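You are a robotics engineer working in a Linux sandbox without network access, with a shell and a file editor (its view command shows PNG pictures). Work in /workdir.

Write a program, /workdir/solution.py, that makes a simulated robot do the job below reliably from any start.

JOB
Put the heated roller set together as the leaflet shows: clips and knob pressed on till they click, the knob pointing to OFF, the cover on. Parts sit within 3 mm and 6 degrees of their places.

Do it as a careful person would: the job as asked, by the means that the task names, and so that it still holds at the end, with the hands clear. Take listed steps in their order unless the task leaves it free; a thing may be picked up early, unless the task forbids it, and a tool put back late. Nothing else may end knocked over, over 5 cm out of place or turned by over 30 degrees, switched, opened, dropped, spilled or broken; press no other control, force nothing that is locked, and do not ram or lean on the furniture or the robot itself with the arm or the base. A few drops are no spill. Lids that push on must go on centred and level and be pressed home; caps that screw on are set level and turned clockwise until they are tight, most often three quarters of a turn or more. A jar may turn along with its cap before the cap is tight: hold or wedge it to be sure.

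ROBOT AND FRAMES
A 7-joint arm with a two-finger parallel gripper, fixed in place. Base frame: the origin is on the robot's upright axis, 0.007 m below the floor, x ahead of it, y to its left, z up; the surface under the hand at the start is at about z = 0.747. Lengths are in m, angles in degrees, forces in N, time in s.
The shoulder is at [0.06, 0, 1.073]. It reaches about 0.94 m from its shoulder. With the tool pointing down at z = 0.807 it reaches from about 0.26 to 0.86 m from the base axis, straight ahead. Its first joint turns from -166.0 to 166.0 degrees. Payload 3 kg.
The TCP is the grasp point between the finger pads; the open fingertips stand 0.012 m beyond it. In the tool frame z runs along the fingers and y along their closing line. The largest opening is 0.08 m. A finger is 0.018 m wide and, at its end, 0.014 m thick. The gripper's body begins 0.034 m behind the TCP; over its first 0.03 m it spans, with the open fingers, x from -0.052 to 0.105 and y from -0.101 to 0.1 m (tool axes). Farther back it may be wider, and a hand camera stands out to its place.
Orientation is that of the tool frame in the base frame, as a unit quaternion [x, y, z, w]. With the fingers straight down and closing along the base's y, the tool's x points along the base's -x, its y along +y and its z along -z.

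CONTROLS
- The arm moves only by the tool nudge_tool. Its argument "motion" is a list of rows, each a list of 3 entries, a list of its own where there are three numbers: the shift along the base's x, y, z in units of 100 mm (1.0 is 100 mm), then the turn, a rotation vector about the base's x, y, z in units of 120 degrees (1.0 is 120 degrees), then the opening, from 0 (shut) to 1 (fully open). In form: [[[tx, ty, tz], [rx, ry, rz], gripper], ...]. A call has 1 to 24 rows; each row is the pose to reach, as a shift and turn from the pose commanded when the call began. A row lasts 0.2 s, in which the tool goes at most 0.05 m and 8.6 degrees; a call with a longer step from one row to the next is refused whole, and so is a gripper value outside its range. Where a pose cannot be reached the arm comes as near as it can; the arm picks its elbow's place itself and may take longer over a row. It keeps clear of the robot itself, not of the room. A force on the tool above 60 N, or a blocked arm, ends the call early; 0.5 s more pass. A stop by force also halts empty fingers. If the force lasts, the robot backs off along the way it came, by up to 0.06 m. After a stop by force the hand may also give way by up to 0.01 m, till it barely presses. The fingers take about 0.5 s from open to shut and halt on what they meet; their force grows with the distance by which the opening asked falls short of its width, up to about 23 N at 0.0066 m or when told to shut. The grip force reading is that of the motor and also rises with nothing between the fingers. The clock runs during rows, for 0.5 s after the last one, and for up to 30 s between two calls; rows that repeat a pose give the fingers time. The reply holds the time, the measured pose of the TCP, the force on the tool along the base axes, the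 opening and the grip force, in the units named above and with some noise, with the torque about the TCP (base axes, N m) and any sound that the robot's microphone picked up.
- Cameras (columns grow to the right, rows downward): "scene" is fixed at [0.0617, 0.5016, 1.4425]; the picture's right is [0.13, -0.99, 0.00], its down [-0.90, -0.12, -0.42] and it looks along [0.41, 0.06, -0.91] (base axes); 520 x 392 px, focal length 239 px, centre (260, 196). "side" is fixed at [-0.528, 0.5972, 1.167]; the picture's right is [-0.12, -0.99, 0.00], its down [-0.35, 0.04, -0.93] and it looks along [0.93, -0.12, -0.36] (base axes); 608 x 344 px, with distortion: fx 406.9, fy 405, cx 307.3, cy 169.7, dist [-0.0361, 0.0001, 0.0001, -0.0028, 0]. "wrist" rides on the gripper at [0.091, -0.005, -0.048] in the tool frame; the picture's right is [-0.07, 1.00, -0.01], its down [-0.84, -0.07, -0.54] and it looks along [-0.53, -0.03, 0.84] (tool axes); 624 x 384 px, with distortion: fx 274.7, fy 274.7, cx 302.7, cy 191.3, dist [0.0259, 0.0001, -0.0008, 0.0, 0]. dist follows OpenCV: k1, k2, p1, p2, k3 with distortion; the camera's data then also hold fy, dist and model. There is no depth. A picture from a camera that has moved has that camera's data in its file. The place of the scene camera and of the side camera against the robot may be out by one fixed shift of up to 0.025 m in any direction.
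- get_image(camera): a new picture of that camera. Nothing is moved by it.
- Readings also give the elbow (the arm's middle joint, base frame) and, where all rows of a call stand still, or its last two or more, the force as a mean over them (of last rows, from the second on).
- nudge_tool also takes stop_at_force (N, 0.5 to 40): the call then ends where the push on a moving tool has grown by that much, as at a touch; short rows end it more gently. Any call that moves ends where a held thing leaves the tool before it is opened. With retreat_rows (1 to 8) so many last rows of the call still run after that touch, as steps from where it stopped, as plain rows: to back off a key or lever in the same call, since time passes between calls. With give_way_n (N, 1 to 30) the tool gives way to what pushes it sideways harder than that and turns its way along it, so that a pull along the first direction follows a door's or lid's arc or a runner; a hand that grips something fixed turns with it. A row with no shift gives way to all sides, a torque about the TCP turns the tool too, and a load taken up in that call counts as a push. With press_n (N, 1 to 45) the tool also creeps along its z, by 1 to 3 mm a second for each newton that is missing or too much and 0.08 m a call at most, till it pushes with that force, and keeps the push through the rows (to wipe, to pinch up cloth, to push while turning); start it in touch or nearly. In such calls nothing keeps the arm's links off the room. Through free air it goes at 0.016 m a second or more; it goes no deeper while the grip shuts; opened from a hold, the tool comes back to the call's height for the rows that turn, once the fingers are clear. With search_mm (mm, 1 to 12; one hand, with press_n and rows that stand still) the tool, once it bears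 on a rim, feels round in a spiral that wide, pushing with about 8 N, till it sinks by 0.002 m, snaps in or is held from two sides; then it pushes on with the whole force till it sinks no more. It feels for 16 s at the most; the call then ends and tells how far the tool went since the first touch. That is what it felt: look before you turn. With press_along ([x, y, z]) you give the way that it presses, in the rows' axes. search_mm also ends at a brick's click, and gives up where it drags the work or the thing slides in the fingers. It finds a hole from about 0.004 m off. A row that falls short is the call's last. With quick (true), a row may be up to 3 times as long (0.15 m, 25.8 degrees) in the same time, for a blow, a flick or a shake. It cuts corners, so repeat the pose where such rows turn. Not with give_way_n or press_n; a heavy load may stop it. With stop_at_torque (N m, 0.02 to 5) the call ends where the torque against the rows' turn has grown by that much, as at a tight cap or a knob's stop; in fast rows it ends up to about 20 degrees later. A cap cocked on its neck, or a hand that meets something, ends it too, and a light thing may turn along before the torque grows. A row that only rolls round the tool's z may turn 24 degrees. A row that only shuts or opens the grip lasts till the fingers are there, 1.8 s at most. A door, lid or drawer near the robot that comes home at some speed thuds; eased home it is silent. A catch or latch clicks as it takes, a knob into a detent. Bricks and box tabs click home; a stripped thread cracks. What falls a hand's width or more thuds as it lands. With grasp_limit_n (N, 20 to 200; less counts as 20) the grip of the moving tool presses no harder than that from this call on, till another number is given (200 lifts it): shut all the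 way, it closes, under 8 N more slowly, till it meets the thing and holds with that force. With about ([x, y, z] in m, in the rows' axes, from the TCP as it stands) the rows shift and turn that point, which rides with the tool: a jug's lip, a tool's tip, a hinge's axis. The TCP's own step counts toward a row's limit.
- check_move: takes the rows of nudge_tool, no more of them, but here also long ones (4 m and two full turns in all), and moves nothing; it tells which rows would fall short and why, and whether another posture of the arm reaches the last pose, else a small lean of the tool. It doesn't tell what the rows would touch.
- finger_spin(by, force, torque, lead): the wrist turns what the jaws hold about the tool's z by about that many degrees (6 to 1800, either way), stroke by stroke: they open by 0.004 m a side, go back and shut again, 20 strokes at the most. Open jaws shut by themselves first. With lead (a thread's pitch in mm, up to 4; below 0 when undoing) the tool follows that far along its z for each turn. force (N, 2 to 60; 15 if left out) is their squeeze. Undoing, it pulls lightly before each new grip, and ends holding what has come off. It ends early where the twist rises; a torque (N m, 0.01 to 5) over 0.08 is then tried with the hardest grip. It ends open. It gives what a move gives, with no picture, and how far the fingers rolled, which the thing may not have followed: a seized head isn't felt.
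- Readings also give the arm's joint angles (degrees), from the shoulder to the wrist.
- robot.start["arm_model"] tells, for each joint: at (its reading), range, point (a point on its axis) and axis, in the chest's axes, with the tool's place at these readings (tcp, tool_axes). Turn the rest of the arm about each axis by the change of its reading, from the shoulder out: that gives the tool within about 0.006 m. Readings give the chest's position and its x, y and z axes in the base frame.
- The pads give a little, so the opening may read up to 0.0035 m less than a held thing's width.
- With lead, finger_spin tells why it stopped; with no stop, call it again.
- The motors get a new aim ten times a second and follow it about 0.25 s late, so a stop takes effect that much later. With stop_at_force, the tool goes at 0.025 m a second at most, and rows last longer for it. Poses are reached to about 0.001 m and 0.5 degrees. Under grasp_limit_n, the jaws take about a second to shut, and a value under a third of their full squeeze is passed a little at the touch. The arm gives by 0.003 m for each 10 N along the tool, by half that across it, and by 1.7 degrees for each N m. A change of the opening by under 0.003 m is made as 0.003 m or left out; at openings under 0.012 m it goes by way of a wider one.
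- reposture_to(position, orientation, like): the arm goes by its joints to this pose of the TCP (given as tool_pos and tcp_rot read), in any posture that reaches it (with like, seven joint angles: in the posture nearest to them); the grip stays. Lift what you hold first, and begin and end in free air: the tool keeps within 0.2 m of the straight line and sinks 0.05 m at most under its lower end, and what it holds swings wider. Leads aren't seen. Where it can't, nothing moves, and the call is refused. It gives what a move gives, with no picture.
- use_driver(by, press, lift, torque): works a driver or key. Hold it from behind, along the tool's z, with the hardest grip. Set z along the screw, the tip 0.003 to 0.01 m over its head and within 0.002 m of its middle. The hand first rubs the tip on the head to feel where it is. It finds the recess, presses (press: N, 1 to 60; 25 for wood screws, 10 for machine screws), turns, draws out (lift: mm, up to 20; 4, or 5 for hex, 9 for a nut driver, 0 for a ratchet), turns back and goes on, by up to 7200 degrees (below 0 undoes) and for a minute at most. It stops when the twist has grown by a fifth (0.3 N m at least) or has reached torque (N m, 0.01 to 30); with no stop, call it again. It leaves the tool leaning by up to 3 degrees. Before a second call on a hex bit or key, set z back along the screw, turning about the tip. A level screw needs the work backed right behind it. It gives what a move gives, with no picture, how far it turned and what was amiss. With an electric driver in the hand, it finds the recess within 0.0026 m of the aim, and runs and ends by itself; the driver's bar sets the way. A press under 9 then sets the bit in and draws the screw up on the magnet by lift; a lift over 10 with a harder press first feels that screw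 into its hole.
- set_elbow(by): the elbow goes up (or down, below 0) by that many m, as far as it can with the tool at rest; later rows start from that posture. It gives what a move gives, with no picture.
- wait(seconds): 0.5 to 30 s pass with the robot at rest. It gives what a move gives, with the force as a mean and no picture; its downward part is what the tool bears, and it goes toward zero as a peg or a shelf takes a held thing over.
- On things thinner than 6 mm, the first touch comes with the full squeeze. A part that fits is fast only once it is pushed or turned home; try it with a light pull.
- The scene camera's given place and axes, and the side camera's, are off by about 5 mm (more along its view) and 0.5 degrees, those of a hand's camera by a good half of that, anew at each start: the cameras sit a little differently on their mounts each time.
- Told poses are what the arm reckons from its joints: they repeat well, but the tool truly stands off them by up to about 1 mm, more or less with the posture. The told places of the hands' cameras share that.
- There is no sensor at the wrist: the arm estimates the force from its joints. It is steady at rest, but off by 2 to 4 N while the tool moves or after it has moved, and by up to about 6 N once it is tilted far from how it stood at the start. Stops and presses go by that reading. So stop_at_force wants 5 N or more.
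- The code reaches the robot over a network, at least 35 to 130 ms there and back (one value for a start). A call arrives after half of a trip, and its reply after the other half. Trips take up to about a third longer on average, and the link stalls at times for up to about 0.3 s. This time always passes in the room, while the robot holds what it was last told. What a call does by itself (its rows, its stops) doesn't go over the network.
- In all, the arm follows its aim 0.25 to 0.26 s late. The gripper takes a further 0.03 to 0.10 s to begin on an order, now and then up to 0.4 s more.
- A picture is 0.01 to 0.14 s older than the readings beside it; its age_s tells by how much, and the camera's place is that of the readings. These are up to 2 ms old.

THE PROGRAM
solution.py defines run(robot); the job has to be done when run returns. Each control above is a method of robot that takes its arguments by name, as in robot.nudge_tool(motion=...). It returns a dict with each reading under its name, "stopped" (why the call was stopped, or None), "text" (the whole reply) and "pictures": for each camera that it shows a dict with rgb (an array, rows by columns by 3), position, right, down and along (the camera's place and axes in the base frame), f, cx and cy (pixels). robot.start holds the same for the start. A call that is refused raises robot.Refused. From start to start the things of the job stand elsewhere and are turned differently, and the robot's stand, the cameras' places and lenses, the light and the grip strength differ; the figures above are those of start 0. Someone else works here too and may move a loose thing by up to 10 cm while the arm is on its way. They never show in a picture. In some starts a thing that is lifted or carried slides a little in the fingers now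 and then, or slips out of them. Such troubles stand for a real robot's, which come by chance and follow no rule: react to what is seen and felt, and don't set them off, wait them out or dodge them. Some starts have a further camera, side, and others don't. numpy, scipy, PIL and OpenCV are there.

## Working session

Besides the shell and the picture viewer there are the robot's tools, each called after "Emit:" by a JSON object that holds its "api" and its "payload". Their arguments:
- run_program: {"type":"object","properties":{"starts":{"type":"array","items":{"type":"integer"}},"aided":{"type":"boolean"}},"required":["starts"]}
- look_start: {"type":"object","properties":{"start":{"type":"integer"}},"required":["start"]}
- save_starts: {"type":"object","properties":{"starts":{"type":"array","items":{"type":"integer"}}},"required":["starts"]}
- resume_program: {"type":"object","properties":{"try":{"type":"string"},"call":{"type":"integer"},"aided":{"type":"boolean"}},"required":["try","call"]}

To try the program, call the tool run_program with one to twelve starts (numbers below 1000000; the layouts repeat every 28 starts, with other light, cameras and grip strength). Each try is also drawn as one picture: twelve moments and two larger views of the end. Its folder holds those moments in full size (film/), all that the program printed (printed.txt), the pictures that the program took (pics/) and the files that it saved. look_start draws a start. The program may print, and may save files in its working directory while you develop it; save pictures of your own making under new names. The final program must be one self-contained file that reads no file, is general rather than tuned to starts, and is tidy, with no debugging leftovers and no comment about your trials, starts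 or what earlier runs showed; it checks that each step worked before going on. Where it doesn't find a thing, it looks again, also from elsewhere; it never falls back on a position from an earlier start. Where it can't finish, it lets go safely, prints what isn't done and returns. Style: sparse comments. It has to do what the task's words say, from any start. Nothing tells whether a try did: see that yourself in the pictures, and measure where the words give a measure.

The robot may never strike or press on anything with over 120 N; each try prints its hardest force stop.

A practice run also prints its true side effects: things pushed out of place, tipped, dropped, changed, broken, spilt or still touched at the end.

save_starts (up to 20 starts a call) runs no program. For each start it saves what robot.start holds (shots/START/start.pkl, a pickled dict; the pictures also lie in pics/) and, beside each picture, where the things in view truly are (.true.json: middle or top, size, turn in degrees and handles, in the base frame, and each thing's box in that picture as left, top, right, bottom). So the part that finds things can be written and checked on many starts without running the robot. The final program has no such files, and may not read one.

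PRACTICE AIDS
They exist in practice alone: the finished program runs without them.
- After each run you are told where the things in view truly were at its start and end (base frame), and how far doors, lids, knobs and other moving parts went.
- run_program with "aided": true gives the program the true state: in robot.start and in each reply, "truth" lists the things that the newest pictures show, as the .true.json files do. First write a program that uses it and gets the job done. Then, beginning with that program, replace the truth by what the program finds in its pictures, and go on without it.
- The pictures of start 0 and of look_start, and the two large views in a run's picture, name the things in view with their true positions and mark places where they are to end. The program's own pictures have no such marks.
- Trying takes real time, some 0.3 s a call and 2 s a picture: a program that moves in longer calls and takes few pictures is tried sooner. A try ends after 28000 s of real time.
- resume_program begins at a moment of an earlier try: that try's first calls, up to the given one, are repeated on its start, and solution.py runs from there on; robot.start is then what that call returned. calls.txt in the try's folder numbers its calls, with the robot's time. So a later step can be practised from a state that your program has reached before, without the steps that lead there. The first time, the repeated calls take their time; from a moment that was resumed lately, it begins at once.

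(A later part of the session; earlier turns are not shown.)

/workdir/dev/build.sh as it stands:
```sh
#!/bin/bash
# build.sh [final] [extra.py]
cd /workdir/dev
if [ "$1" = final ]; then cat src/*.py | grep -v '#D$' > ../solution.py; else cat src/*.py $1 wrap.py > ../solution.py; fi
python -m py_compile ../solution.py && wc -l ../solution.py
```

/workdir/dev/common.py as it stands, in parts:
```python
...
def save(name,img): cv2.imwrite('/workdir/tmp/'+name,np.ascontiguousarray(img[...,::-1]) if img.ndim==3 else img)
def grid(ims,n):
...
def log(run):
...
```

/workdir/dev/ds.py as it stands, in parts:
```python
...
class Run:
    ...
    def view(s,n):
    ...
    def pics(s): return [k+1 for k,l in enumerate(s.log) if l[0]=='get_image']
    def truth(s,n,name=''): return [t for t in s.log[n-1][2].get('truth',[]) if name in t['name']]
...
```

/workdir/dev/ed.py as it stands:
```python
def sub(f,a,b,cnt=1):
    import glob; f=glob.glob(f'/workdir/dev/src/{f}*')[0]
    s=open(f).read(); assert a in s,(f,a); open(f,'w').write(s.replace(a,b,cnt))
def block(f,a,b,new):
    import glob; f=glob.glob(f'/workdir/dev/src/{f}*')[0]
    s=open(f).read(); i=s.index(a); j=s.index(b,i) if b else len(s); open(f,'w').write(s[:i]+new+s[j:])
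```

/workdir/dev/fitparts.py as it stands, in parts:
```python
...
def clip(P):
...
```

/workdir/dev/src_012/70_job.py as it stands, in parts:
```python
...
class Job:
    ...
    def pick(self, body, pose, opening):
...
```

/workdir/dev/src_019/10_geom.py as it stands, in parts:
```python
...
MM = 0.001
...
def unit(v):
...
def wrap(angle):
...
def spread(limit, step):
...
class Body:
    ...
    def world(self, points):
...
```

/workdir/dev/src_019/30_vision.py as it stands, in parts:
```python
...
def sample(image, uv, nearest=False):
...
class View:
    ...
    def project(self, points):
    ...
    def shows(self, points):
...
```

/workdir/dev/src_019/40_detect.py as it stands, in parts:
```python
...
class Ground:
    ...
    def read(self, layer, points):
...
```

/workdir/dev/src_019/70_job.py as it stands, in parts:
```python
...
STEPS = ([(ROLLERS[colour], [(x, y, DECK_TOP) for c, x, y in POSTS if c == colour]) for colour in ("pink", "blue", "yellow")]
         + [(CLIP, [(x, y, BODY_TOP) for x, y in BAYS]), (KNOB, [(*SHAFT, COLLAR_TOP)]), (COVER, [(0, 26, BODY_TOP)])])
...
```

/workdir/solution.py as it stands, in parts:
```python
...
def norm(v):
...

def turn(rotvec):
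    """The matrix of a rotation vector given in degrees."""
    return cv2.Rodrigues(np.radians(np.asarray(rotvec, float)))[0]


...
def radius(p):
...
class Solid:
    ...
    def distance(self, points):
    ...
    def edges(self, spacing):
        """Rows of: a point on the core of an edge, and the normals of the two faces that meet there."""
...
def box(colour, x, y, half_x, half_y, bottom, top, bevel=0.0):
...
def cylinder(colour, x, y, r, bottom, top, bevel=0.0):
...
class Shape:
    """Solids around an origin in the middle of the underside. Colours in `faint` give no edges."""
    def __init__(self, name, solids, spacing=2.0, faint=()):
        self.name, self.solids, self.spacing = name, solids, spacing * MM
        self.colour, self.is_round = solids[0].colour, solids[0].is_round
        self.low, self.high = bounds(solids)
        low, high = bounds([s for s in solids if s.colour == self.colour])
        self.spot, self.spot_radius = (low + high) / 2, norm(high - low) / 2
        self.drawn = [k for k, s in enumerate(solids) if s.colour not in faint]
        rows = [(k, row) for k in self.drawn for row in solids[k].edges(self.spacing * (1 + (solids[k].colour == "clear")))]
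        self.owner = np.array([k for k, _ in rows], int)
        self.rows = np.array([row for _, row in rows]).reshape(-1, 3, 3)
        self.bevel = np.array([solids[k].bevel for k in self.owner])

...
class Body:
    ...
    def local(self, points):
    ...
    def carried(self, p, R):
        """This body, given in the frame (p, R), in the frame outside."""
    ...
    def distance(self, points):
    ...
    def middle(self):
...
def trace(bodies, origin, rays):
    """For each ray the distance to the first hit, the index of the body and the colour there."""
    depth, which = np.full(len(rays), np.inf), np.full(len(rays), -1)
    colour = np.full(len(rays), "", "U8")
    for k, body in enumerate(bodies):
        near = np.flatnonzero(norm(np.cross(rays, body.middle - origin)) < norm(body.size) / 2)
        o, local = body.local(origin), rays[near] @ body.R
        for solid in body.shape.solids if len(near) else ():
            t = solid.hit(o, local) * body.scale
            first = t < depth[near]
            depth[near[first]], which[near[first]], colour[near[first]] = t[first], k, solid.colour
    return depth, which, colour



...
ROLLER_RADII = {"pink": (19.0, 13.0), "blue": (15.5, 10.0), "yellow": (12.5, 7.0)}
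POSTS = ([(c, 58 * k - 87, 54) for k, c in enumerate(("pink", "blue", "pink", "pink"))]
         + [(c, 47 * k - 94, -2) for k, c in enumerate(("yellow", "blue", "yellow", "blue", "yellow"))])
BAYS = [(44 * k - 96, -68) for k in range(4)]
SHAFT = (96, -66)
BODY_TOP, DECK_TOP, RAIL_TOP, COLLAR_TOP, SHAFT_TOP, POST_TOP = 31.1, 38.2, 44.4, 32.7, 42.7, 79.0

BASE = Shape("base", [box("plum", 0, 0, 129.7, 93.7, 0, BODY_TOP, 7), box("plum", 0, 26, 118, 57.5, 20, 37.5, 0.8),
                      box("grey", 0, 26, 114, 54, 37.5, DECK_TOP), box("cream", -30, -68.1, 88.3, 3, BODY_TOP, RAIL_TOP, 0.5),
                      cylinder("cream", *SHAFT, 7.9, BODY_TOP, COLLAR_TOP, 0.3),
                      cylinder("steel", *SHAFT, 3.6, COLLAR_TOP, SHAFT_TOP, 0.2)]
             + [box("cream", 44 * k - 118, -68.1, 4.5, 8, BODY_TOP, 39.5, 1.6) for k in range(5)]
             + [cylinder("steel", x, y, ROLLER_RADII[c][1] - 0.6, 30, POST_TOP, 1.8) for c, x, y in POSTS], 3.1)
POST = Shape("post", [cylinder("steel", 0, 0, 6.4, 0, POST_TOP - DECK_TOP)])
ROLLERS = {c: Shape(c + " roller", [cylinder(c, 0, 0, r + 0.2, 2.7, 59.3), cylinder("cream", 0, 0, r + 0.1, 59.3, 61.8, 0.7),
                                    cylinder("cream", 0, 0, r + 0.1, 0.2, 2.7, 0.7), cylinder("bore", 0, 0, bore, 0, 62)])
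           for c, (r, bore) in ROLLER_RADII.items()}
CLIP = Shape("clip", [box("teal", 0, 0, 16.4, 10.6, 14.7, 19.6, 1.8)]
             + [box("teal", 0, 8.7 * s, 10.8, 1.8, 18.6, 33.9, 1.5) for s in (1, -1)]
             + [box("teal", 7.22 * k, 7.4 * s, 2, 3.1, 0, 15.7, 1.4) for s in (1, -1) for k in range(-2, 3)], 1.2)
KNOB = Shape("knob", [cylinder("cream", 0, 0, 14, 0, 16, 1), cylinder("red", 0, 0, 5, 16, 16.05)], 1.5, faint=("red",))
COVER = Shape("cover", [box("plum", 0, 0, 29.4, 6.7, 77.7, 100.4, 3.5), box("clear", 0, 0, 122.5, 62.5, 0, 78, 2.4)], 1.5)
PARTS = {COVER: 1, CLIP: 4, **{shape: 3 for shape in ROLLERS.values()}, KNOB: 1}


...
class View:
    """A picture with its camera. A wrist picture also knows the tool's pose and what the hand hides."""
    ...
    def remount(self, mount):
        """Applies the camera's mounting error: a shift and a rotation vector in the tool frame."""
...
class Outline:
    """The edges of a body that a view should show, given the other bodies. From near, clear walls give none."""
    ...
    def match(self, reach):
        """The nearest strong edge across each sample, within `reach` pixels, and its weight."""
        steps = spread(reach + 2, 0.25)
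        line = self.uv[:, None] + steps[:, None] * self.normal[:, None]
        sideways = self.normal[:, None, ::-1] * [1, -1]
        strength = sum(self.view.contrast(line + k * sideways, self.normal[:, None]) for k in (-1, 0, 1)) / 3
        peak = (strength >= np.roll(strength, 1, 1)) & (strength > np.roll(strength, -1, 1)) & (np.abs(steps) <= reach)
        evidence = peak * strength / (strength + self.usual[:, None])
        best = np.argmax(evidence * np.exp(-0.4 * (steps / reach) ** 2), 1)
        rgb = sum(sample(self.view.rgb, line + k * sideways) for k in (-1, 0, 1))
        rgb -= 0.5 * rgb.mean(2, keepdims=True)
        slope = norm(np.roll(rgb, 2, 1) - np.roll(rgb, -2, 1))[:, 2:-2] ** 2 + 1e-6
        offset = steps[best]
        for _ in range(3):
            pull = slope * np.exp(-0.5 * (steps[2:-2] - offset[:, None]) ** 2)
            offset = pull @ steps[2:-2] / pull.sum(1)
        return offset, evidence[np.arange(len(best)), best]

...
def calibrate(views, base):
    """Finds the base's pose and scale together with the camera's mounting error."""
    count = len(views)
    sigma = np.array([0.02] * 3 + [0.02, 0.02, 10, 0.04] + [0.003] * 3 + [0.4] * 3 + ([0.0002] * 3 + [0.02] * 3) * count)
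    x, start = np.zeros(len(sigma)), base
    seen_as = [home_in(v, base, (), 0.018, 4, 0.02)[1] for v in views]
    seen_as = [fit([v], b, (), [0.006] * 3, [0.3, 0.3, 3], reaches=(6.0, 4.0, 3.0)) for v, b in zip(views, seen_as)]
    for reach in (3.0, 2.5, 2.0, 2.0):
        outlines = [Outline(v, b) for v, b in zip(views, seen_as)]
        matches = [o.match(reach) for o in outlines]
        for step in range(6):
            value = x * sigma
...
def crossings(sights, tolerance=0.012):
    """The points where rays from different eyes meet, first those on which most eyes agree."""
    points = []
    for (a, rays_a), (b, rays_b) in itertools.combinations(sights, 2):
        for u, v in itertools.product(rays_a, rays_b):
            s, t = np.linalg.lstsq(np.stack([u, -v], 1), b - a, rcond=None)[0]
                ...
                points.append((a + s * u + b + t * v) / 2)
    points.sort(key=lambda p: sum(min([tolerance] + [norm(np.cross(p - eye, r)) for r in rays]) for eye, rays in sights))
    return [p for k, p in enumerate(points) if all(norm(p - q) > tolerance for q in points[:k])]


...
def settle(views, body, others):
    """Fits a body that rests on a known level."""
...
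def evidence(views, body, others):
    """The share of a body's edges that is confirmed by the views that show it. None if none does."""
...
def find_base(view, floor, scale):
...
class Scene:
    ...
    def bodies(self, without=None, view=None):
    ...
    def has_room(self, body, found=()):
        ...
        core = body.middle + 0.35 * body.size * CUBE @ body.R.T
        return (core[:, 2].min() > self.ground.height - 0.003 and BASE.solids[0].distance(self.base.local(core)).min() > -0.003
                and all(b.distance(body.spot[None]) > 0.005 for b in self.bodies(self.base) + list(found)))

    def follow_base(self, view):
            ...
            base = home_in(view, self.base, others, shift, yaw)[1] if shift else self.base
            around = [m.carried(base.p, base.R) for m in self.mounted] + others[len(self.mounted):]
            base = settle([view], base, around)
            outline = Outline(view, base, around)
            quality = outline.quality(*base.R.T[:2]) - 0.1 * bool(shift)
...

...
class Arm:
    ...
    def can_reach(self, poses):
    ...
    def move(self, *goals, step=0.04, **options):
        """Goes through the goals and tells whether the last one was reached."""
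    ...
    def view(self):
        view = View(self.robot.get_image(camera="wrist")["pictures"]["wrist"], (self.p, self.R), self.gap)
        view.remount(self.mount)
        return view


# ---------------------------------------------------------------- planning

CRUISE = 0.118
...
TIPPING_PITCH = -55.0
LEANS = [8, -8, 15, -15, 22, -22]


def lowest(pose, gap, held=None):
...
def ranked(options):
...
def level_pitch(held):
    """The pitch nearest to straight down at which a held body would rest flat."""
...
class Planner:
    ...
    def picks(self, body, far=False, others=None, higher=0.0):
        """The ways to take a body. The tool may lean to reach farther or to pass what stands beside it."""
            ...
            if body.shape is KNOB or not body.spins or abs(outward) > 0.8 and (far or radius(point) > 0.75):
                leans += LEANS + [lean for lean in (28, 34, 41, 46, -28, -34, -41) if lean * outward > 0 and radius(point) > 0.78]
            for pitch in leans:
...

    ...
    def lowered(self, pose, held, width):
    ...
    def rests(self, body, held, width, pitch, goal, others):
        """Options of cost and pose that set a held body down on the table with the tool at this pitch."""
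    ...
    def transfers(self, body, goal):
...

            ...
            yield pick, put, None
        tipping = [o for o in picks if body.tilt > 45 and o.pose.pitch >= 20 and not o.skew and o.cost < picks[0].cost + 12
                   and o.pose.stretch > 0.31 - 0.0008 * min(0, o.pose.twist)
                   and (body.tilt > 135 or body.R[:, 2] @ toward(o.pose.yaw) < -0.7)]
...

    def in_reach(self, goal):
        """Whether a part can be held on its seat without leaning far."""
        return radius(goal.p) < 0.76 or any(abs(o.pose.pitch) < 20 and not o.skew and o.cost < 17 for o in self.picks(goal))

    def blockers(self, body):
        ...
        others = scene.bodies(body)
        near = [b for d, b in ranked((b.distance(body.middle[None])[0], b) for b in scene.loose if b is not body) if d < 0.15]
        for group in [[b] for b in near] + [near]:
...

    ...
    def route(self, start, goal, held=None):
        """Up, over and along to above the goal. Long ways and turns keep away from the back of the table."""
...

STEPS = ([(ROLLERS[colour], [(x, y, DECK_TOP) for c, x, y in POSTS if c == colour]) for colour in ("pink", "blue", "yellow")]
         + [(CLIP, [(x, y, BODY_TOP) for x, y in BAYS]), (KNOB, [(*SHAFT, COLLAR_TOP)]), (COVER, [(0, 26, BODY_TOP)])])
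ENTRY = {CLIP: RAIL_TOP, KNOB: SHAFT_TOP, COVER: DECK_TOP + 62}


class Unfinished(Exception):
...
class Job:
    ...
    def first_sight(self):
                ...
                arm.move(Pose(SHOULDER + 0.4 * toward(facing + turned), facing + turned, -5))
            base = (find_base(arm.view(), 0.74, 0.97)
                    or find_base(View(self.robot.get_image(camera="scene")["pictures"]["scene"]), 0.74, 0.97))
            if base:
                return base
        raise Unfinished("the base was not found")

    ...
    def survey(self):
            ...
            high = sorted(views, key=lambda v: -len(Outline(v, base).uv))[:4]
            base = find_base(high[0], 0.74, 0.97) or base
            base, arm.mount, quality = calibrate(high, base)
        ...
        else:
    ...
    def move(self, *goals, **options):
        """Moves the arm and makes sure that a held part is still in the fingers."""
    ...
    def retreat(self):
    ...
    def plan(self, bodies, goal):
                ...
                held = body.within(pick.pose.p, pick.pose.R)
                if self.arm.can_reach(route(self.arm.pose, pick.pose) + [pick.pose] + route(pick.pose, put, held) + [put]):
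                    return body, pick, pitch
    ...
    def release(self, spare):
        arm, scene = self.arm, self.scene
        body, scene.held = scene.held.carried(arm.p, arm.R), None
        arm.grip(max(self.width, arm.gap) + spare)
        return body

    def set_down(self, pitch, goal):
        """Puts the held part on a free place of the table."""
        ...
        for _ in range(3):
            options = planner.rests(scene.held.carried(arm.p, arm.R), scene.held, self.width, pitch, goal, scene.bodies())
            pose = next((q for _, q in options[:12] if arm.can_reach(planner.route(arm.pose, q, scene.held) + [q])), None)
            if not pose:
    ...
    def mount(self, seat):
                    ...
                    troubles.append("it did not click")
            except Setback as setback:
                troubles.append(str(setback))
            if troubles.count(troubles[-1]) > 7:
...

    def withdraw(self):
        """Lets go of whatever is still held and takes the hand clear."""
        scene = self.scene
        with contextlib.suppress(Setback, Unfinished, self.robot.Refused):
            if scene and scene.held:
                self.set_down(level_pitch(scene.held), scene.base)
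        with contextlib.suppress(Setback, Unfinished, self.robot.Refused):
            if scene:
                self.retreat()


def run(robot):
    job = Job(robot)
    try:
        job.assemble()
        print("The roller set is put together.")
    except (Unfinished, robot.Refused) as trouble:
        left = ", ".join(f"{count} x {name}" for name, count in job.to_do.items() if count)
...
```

```bash
cd /workdir/dev; cat > /tmp/e.py <<'EOF'
from ed import *
sub('10','def turn(rotvec):','def turn(vector):'); sub('10','np.asarray(rotvec, float)','np.asarray(vector, float)')
sub('10','''            first = t < depth[near]
            depth[near[first]], which[near[first]], colour[near[first]] = t[first], k, solid.colour''','''            nearer = t < depth[near]
            depth[near[nearer]], which[near[nearer]], colour[near[nearer]] = t[nearer], k, solid.colour''')
sub('10','''        rows = [(k, row) for k in self.drawn for row in solids[k].edges(self.spacing * (1 + (solids[k].colour == "clear")))]''',
'''        rows = [(k, row) for k in self.drawn
                for row in solids[k].edges(self.spacing * (2 if solids[k].colour == "clear" else 1))]''')
block('20','BASE = Shape(','CLIP = Shape','''BASE = Shape("base", [box("plum", 0, 0, 129.7, 93.7, 0, BODY_TOP, 7),
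                      box("plum", 0, 26, 118, 57.5, 20, 37.5, 0.8),
                      box("grey", 0, 26, 114, 54, 37.5, DECK_TOP),
                      box("cream", -30, -68.1, 88.3, 3, BODY_TOP, RAIL_TOP, 0.5),
                      cylinder("cream", *SHAFT, 7.9, BODY_TOP, COLLAR_TOP, 0.3),
                      cylinder("steel", *SHAFT, 3.6, COLLAR_TOP, SHAFT_TOP, 0.2)]
             + [box("cream", 44 * k - 118, -68.1, 4.5, 8, BODY_TOP, 39.5, 1.6) for k in range(5)]
             + [cylinder("steel", x, y, ROLLER_RADII[c][1] - 0.6, 30, POST_TOP, 1.8) for c, x, y in POSTS], 3.1)
POST = Shape("post", [cylinder("steel", 0, 0, 6.4, 0, POST_TOP - DECK_TOP)])
ROLLERS = {c: Shape(c + " roller", [cylinder(c, 0, 0, r + 0.2, 2.7, 59.3),
                                    cylinder("cream", 0, 0, r + 0.1, 59.3, 61.8, 0.7),
                                    cylinder("cream", 0, 0, r + 0.1, 0.2, 2.7, 0.7),
                                    cylinder("bore", 0, 0, bore, 0, 62)])
           for c, (r, bore) in ROLLER_RADII.items()}
''')
block('20','KNOB = Shape(','PARTS = ','''KNOB = Shape("knob", [cylinder("cream", 0, 0, 14, 0, 16, 1), cylinder("red", 0, 0, 5, 16, 16.05)], 1.5, faint=("red",))
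COVER = Shape("cover", [box("plum", 0, 0, 29.4, 6.7, 77.7, 100.4, 3.5),
                        box("clear", 0, 0, 122.5, 62.5, 0, 78, 2.4)], 1.5)
''')
sub('30','evidence = peak * strength','weight = peak * strength'); sub('30','np.argmax(evidence * np.exp','np.argmax(weight * np.exp'); sub('30','return offset, evidence[np','return offset, weight[np')
sub('30','''    count = len(views)
    sigma = np.array([0.02] * 3 + [0.02, 0.02, 10, 0.04] + [0.003] * 3 + [0.4] * 3 + ([0.0002] * 3 + [0.02] * 3) * count)''',
'''    of_base, of_mount, of_view = [0.02] * 5 + [10, 0.04], [0.003] * 3 + [0.4] * 3, [0.0002] * 3 + [0.02] * 3
    sigma = np.array(of_base + of_mount + of_view * len(views))''')
sub('40','''    points.sort(key=lambda p: sum(min([tolerance] + [norm(np.cross(p - eye, r)) for r in rays]) for eye, rays in sights))''',
'''    points.sort(key=lambda p: sum(min([tolerance] + [norm(np.cross(p - eye, ray)) for ray in rays])
                                  for eye, rays in sights))''')
sub('40','''        return (core[:, 2].min() > self.ground.height - 0.003 and BASE.solids[0].distance(self.base.local(core)).min() > -0.003''',
'''        return (core[:, 2].min() > self.ground.height - 0.003
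                and BASE.solids[0].distance(self.base.local(core)).min() > -0.003''')
sub('40','''            around = [m.carried(base.p, base.R) for m in self.mounted] + others[len(self.mounted):]
            base = settle([view], base, around)
            outline = Outline(view, base, around)''','''            rest = [m.carried(base.p, base.R) for m in self.mounted] + others[len(self.mounted):]
            base = settle([view], base, rest)
            outline = Outline(view, base, rest)''')
sub('60','''                leans += LEANS + [lean for lean in (28, 34, 41, 46, -28, -34, -41) if lean * outward > 0 and radius(point) > 0.78]''',
'''                leans += LEANS + [lean for lean in FAR_LEANS if lean * outward > 0 and radius(point) > 0.78]''')
sub('60','LEANS = [8, -8, 15, -15, 22, -22]\n','LEANS = [8, -8, 15, -15, 22, -22]\nFAR_LEANS = [28, 34, 41, 46, -28, -34, -41]\n')
sub('60','''        tipping = [o for o in picks if body.tilt > 45 and o.pose.pitch >= 20 and not o.skew and o.cost < picks[0].cost + 12
                   and o.pose.stretch > 0.31 - 0.0008 * min(0, o.pose.twist)''','''        tipping = [o for o in picks if body.tilt > 45 and o.pose.pitch >= 20 and not o.skew
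                   and o.cost < picks[0].cost + 12 and o.pose.stretch > 0.31 - 0.0008 * min(0, o.pose.twist)''')
sub('60','''        return radius(goal.p) < 0.76 or any(abs(o.pose.pitch) < 20 and not o.skew and o.cost < 17 for o in self.picks(goal))''',
'''        return radius(goal.p) < 0.76 or any(abs(o.pose.pitch) < 20 and not o.skew and o.cost < 17
                                            for o in self.picks(goal))''')
sub('60','''        near = [b for d, b in ranked((b.distance(body.middle[None])[0], b) for b in scene.loose if b is not body) if d < 0.15]''',
'''        gaps = ranked((b.distance(body.middle[None])[0], b) for b in scene.loose if b is not body)
        near = [b for gap, b in gaps if gap < 0.15]''')
block('70','STEPS = (','ENTRY = ','''STEPS = ([(ROLLERS[colour], [(x, y, DECK_TOP) for c, x, y in POSTS if c == colour])
          for colour in ("pink", "blue", "yellow")]
         + [(CLIP, [(x, y, BODY_TOP) for x, y in BAYS]), (KNOB, [(*SHAFT, COLLAR_TOP)]), (COVER, [(0, 26, BODY_TOP)])])
''')
sub('70','''COVER: DECK_TOP + 62}
''','''COVER: DECK_TOP + 62}
ROUGH_TABLE_HEIGHT, ROUGH_SCALE = 0.74, 0.97
''')
sub('70','''            base = (find_base(arm.view(), 0.74, 0.97)
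                    or find_base(View(self.robot.get_image(camera="scene")["pictures"]["scene"]), 0.74, 0.97))
            if base:
                return base
''','''            for picture in (arm.view, arm.scene_view):
                base = find_base(picture(), ROUGH_TABLE_HEIGHT, ROUGH_SCALE)
                if base:
                    return base
''')
sub('70','find_base(high[0], 0.74, 0.97)','find_base(high[0], ROUGH_TABLE_HEIGHT, ROUGH_SCALE)')
sub('50','''        view.remount(self.mount)
        return view
''','''        view.remount(self.mount)
        return view

    def scene_view(self):
        return View(self.robot.get_image(camera="scene")["pictures"]["scene"])
''')
sub('70','''                if self.arm.can_reach(route(self.arm.pose, pick.pose) + [pick.pose] + route(pick.pose, put, held) + [put]):''',
'''                way = route(self.arm.pose, pick.pose) + [pick.pose] + route(pick.pose, put, held) + [put]
                if self.arm.can_reach(way):''')
sub('70','''            options = planner.rests(scene.held.carried(arm.p, arm.R), scene.held, self.width, pitch, goal, scene.bodies())
            pose = next((q for _, q in options[:12] if arm.can_reach(planner.route(arm.pose, q, scene.held) + [q])), None)''',
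'''            held = scene.held
            options = planner.rests(held.carried(arm.p, arm.R), held, self.width, pitch, goal, scene.bodies())
            pose = next((q for _, q in options[:12] if arm.can_reach(planner.route(arm.pose, q, held) + [q])), None)''')
sub('70','''            except Setback as setback:
                troubles''','''            except (Setback, self.robot.Refused) as setback:
                troubles''')
block('70','    def withdraw(self):','def run(robot)','''    def withdraw(self):
        """Puts down whatever is still held, on a free place or else right below, and takes the hand clear."""
        scene, troubles = self.scene, (Setback, Unfinished, self.robot.Refused)
        if not scene:
            return
        with contextlib.suppress(*troubles):
            if scene.held:
                self.set_down(level_pitch(scene.held), scene.base)
        with contextlib.suppress(*troubles):
            if scene.held:
                self.move(self.planner.lowered(self.arm.pose, scene.held, self.width), step=0.004, stop_at_force=8)
                self.release(0.006)
        with contextlib.suppress(*troubles):
            self.retreat()


''')
EOF
PYTHONPATH=. python /tmp/e.py && ./build.sh final; awk 'length>120' ../solution.py | wc -l; grep -n -B3 -A1 '^# ---' ../solution.py | cut -c1-60 | head -60; cat ds.py
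```

```text
1694 ../solution.py
0
19-SHOULDER = np.array([0.06, 0.0, 1.073])
20-
21-
22:# -------------------------------------------------------
23-
--
260-
261-
262-
263:# ------------------------------------------------------
264-
--
304-               box("hand", 92, 0, 19, 21, -90, -42)])
305-
306-
307:# ------------------------------------------------------
308-
--
545-
546-
547-
548:# ------------------------------------------------------
549-
--
884-                    and Outline(view, body, others).qual
885-
886-
887:# ------------------------------------------------------
888-
--
1033-        return View(self.robot.get_image(camera="scene"
1034-
1035-
1036:# -----------------------------------------------------
1037-
--
1272-        return [ends[0], a, self.above(middle, held), b
1273-
1274-
1275:# -----------------------------------------------------
1276-
from common import *
import glob as _g
from scipy.spatial import ConvexHull
exec(''.join(open(f).read() for f in sorted(_g.glob('/workdir/dev/src/*.py'))))
STARTS=[2,3,5,6,10,11,13,19,20,24,27,31]
def data(s,kinds,run=7):
    L=pickle.load(open(f'/workdir/runs/{run:03d}_start{s}/log.pkl','rb'))
    return [View(r['pictures']['wrist'],(np.array(r['pose']['tool_pos']),Rotation.from_quat(r['pose']['tcp_rot']).as_matrix()),r['pose']['finger_gap']) for n,r in L if n in kinds]
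def tbase(s,shape):
    t=[t for t in truth(s) if 'base' in t['name']][0]
    c=[t for t in truth(s) if 'cover' in t['name']][0]
    return Body(shape,t['centre'][:2]+[t['foot_top_z'][0]],turn(Z*t['yaw']),(t['size'][0]+t['size'][1]+c['size'][0])/(.260+.188+.2456))
def overlay(view,bodies,others=(),zoom=3,half=None,centre=None,size=None):
    im=(255*(view.rgb/255)**.7).astype(np.uint8)
    if half is None: M=np.array([[zoom,0,0],[0,zoom,0.]]); sz=(int(im.shape[1]*zoom),int(im.shape[0]*zoom))
    else:
        c=view.project(bodies[0].middle if centre is None else centre); zoom=size/2/half
        M=np.array([[-zoom,0,size/2+c[0]*zoom],[0,-zoom,size/2+c[1]*zoom]]); sz=(size,size)
    im=cv2.warpAffine(im,M,sz,flags=cv2.INTER_CUBIC)
    for b in bodies:
        o=Outline(view,b,[q for q in list(bodies)+list(others) if q is not b])
        if len(o.uv)==0: continue
        off,w=o.match(2.)
        for uv,d,k in zip(o.uv@M[:,:2].T+M[:,2],off,w):
            cv2.circle(im,(int(uv[0]*16),int(uv[1]*16)),12,(0,255,0) if abs(d)<1.2 and k>.3 else (255,0,0),-1,cv2.LINE_AA,4)
    return im
def sview(s,cam='wrist'):
    st=load(s); p=st['pictures'].get(cam)
    if p is None: return None
    return View(p,(np.array(st['tool_pos']),Rotation.from_quat(st['tcp_rot']).as_matrix()),st['finger_gap']) if cam=='wrist' else View(p)
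def tbodies(s):
    b=tbase(s,BASE); out=[b]
    for t in truth(s):
        n=t['name']; R=turn(Z*t['yaw']); c=np.array(t['centre'])
        if 'base' in n: continue
        if 'clip' in n: R=R@turn(X*90); out.append(Body(CLIP,c-R@Z*.017*b.scale,R,b.scale))
        else: out.append(Body(KNOB if 'knob' in n else COVER if 'cover' in n else ROLLERS[n.split()[0]],at_height(c,b.p[2]),R,b.scale))
    return out
def pixrays(v):
    h,w=v.rgb.shape[:2]; uv=np.stack(np.meshgrid(np.arange(w),np.arange(h)),-1).reshape(-1,1,2).astype(float)
    K=np.array([[v.focal[0],0,v.centre[0]],[0,v.focal[1],v.centre[1]],[0,0,1]])
    xy=cv2.undistortPoints(uv,K,v.dist)[:,0]
    return unit(np.c_[xy,np.ones(len(xy))]@v.axes.T)
def note(*a): pass
SH={s.name:s for s in [BASE,*PARTS]}
class Run:
    def __init__(s,name):
        s.dir=glob.glob(f'/workdir/runs/{name}')[0]; s.start,s.log,s.kept=pickle.load(open(s.dir+'/log.pkl','rb')); s.kept=[k for k in s.kept if s.log[k[0]-1][0]=='get_image']
    def pose(s,n):
        for k in range(n-1,-1,-1):
            if 'tool_pos' in s.log[k][2]: return s.log[k][2]
        return s.start
    def view(s,n):
        "n = call number (1-based) of a get_image"
        (c,p),=s.log[n-1][2]['pictures'].items(); p={**p,'rgb':cv2.imdecode(p['rgb'],1)}; r=s.pose(n)
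        if c!='wrist': return View(p)
        v=View(p,(np.array(r['tool_pos']),Rotation.from_quat(r['tcp_rot']).as_matrix()),r['finger_gap']); v.bodies=[]
        for k in s.kept:
            if k[0]==n: v.eye,v.axes=k[1:3]; v.bodies=[Body(SH[a],*b) for a,*b in k[3]]; v.held=k[4]
        return v
    def pics(s): return [k+1 for k,l in enumerate(s.log) if l[0]=='get_image']
    def truth(s,n,name=''): return [t for t in s.log[n-1][2].get('truth',[]) if name in t['name']]
def survey_of(r):
    "overview views (remounted), base"
    K=r.kept[0]; v=r.view(K[0]); R=v.tool[1]
    mount=np.r_[(v.eye-v.told[0])@R, rotvec(v.axes@v.told[1].T)@R]
    V=[r.view(n) for n in r.pics() if n<K[0]]; V=[w for w in V if w.tool][-13:]
    for w in V: w.remount(mount)
    return V[:8],V[8:],v.bodies[0]
def scene_at(r,n):
    V,C,base=survey_of(r); sc=Scene(base,Ground(V,base)); sc.ground.explain(r.view(r.kept[0][0]).bodies)
    v=r.view(max(K[0] for K in r.kept if K[0]<=n)); b=sc.base=v.bodies[0]
    rest=v.bodies[1:-1] if v.held else v.bodies[1:]
    on=[q for q in rest if q.bottom>b.p[2]+.02]
    sc.mounted=[q.within(b.p,b.R) for q in on]; sc.loose=[q for q in rest if q not in on]; sc.held=v.bodies[-1].within(*v.tool) if v.held else None
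    return sc
def groundpic(sc,k=5):
    g=sc.ground; im=np.zeros(g.bare.shape+(3,),np.uint8); im[g.margins>0]=(90,90,90); im[g.bare]=(170,170,170); im[...,0]=np.where(g.rise>0,80+np.clip(g.rise*600,0,175),im[...,0])
    im=cv2.resize(im,None,fx=k,fy=k,interpolation=cv2.INTER_NEAREST)
    for b in sc.bodies():
        P=b.middle+CUBE*b.size/2@b.R.T; uv=(((P-SHOULDER)[:,1::-1]+g.SPAN)/g.CELL+.5)*k
        cv2.polylines(im,[cv2.convexHull(uv.astype(np.int32))],True,(0,160,0) if b.shape is CLIP else (0,0,255),1)
    return im[::-1,::-1][15*k:135*k,25*k:225*k]
```

```bash
cd /workdir/dev; python - <<'EOF'
import glob
F=sorted(glob.glob('src/*.py'))
for f in F:
    s=open(f).read().rstrip('\n'); open(f,'w').write(s+('\n' if f==F[-1] else '\n\n\n'))
EOF
./build.sh; cat ../runs/019_start58/printed.txt | cut -c1-200; python - <<'EOF'
from ds import *
r=Run('019_start58'); n=r.pics()[-1]
T=r.truth(n); print(len(T)); print(T[0]); print(T[-1]); print(len(r.log[-1][2].get('truth',[])))
EOF
```

```text
1744 ../solution.py
The roller set is put together.
16
{'name': 'plum roller base', 'centre': [0.545, 0.375, 0.772], 'size': [0.247, 0.179, 0.075], 'yaw': 146.0, 'tilt': 0, 'foot_top_z': [0.735, 0.81]}
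{'name': 'cream heat knob', 'centre': [0.505, 0.478, 0.773], 'size': [0.027, 0.027, 0.015], 'yaw': 145.0, 'tilt': 0, 'foot_top_z': [0.765, 0.78]}
16
```

```bash
cd /workdir/dev; cat > chk.py <<'EOF'
"""chk.py RUN : end errors from aided logs.  chk.py - : from stdin lines 'start base(x y z yaw) then 15 x (x y z yaw)' in mm, order as printed"""
from ds import *
import sys
ORDER='base pink blue pink pink yellow blue yellow blue yellow cover clip clip clip clip knob'.split()
def judge(name,T):
    b=T[0]; R=turn(Z*b[2]); P=[(n,(c-b[1])@R,wrap(y-b[2]),t) for n,c,y,t in T[1:]]
    seats=lambda n:[np.array(p)*MM+Z*(s.high[2]/2-POST_TOP*MM/2) for s,pl in STEPS if n in s.name for p in pl]
    best=min((sum(min(norm(p-k*q) for q in seats(n))**2 for n,p,_,_ in P),k) for k in np.arange(.9,1.06,.001))[1]
    E={}; used=set()
    for n,p,y,t in P:
        i=np.argmin([norm(p-best*q) for q in seats(n)]); used.add((n,i)); e=(p-best*seats(n)[i])/MM
        E.setdefault(n if n in('clip','knob','cover') else 'roller',[]).append((norm(e[:2]),e[2],abs(y) if n=='knob' else abs(wrap(2*y))/2,t))
    print(name,len(used),'k%.3f'%best,' | '.join('%s xy%.1f z%+.1f%s t%d'%(n,max(a[0] for a in v),max((a[1] for a in v),key=abs),'' if n=='roller' else ' a%d'%max(a[2] for a in v),max(min(a[3],180-a[3]) if n=='roller' else a[3] for a in v)) for n,v in E.items()))
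if sys.argv[1]=='-':
    for l in sys.stdin:
        name,*items=l.split(';'); T=[]
        for n,it in zip(ORDER,items): v=list(map(float,it.split()))+[0]; T.append((n,np.array(v[:3])*MM,v[3],0))
        judge(name,T)
else:
    for d in sorted(glob.glob(f'/workdir/runs/{sys.argv[1]}_*')):
        r=Run(os.path.basename(d)); judge(d.split('start')[1],[(next(w for w in ['base','cover']+ORDER if w in t['name']),np.array(t['centre']),t['yaw'],t['tilt']) for t in r.log[-1][2]['truth']])
EOF
python chk.py 019
```

```text
56 15 k0.976 roller xy1.3 z-1.0 t0 | cover xy1.0 z-0.8 a0 t0 | clip xy0.7 z-1.3 a0 t0 | knob xy0.9 z-1.2 a0 t0
57 15 k0.944 roller xy1.1 z-1.0 t0 | cover xy1.0 z-1.5 a0 t0 | clip xy1.3 z-1.1 a1 t0 | knob xy0.2 z-1.2 a1 t0
58 15 k0.947 roller xy1.7 z-1.1 t0 | cover xy0.9 z-0.6 a0 t0 | clip xy0.9 z-0.1 a0 t0 | knob xy0.5 z-0.2 a1 t0
59 15 k0.991 roller xy1.0 z-0.4 t0 | cover xy1.2 z-0.4 a0 t0 | clip xy1.0 z-0.5 a1 t0 | knob xy1.2 z-0.2 a2 t0
61 15 k0.990 roller xy1.4 z-0.4 t0 | cover xy0.5 z-1.4 a0 t0 | clip xy1.0 z-0.5 a1 t0 | knob xy0.4 z-0.2 a1 t0
64 15 k0.970 roller xy1.3 z-0.8 t0 | cover xy1.0 z-1.5 a0 t0 | clip xy0.8 z-1.3 a1 t0 | knob xy0.7 z-1.2 a0 t0
68 15 k0.985 roller xy1.0 z-1.3 t0 | cover xy0.2 z-1.2 a0 t0 | clip xy0.5 z-0.4 a1 t0 | knob xy0.5 z-0.2 a0 t0
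69 15 k0.972 roller xy1.3 z-0.9 t0 | cover xy0.2 z-0.6 a0 t0 | clip xy0.5 z-0.3 a1 t0 | knob xy0.6 z-0.2 a0 t0
72 15 k0.926 roller xy1.2 z-1.5 t0 | cover xy0.7 z-0.7 a0 t0 | clip xy1.0 z-0.9 a0 t0 | knob xy0.7 z-1.1 a0 t0
76 15 k0.939 roller xy1.4 z-0.9 t0 | cover xy1.2 z-1.3 a0 t0 | clip xy0.8 z-1.0 a1 t0 | knob xy1.2 z-1.2 a0 t0
80 15 k0.933 roller xy1.4 z-0.7 t0 | cover xy0.9 z-1.0 a0 t0 | clip xy0.8 z-1.0 a1 t0 | knob xy0.3 z-0.1 a1 t0
81 15 k0.971 roller xy1.2 z-1.8 t0 | cover xy1.5 z-1.6 a0 t0 | clip xy1.5 z-1.3 a1 t0 | knob xy0.4 z-1.2 a0 t0
```

```bash
cd /workdir/dev; cat > toff.py <<'EOF'
from ds import *
import sys
ims=[]
for d in sorted(glob.glob(f'/workdir/runs/{sys.argv[1]}_*')):
    r=Run(os.path.basename(d)); best=None
    for K in r.kept[-14:]:
        v=r.view(K[0]); b=v.bodies[0]; kn=[q for q in v.bodies if q.shape is KNOB and norm(q.p-b.world(np.array([*SHAFT,COLLAR_TOP])*MM))<.002]
        if not kn: continue
        u=spread(.034,.00028); g=np.stack(np.meshgrid(u,-u),-1); P=b.world(np.dstack([g+np.array(SHAFT)*MM,np.full(g.shape[:2],BODY_TOP*MM)]))
        e=b.local(v.eye)-np.array([*SHAFT,0])*MM
        sc=v.shows(P).mean()/norm(e)*(1+.8*np.clip(unit(e)[1],-1,.2))*unit(e)[2]
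        if best is None or sc>best[0]: best=(sc,sample(v.rgb,v.project(P)))
    im=np.ascontiguousarray((255*(best[1]/255)**.7).astype(np.uint8)); cv2.putText(im,d.split('start')[1],(3,235),0,.6,(255,255,0),2); ims.append(im)
save('a.png',grid(ims,4))
EOF
python toff.py 019
```

```text
(no output)
```

View /workdir/tmp/a.png

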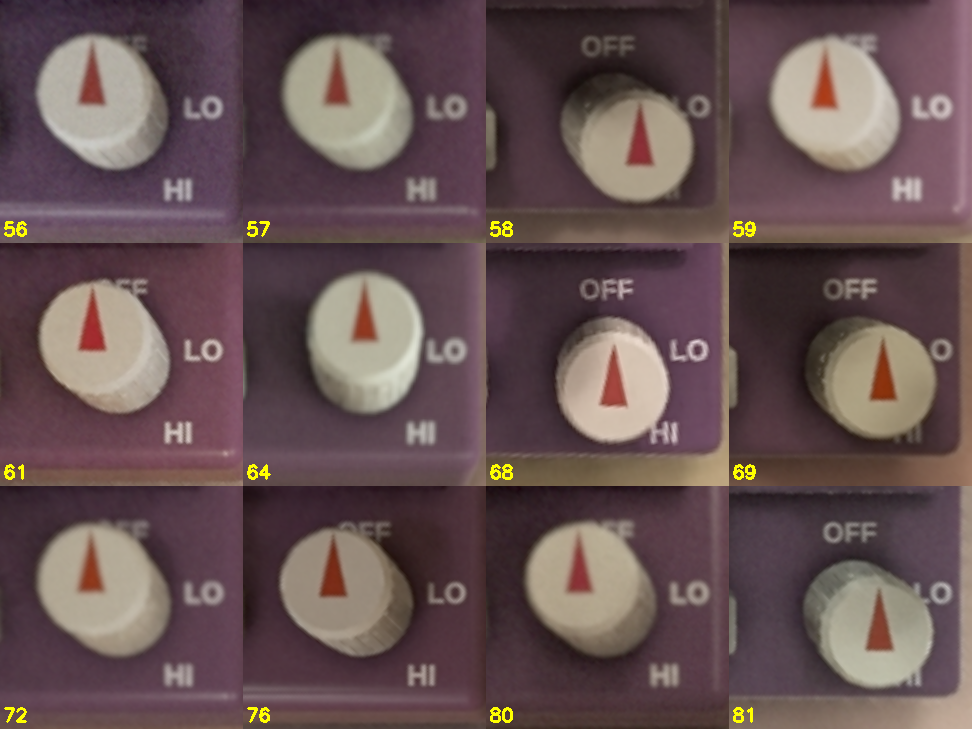

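```bash
cd /workdir/dev; ./build.sh xdrop2.py
```

```text
1765 ../solution.py
```

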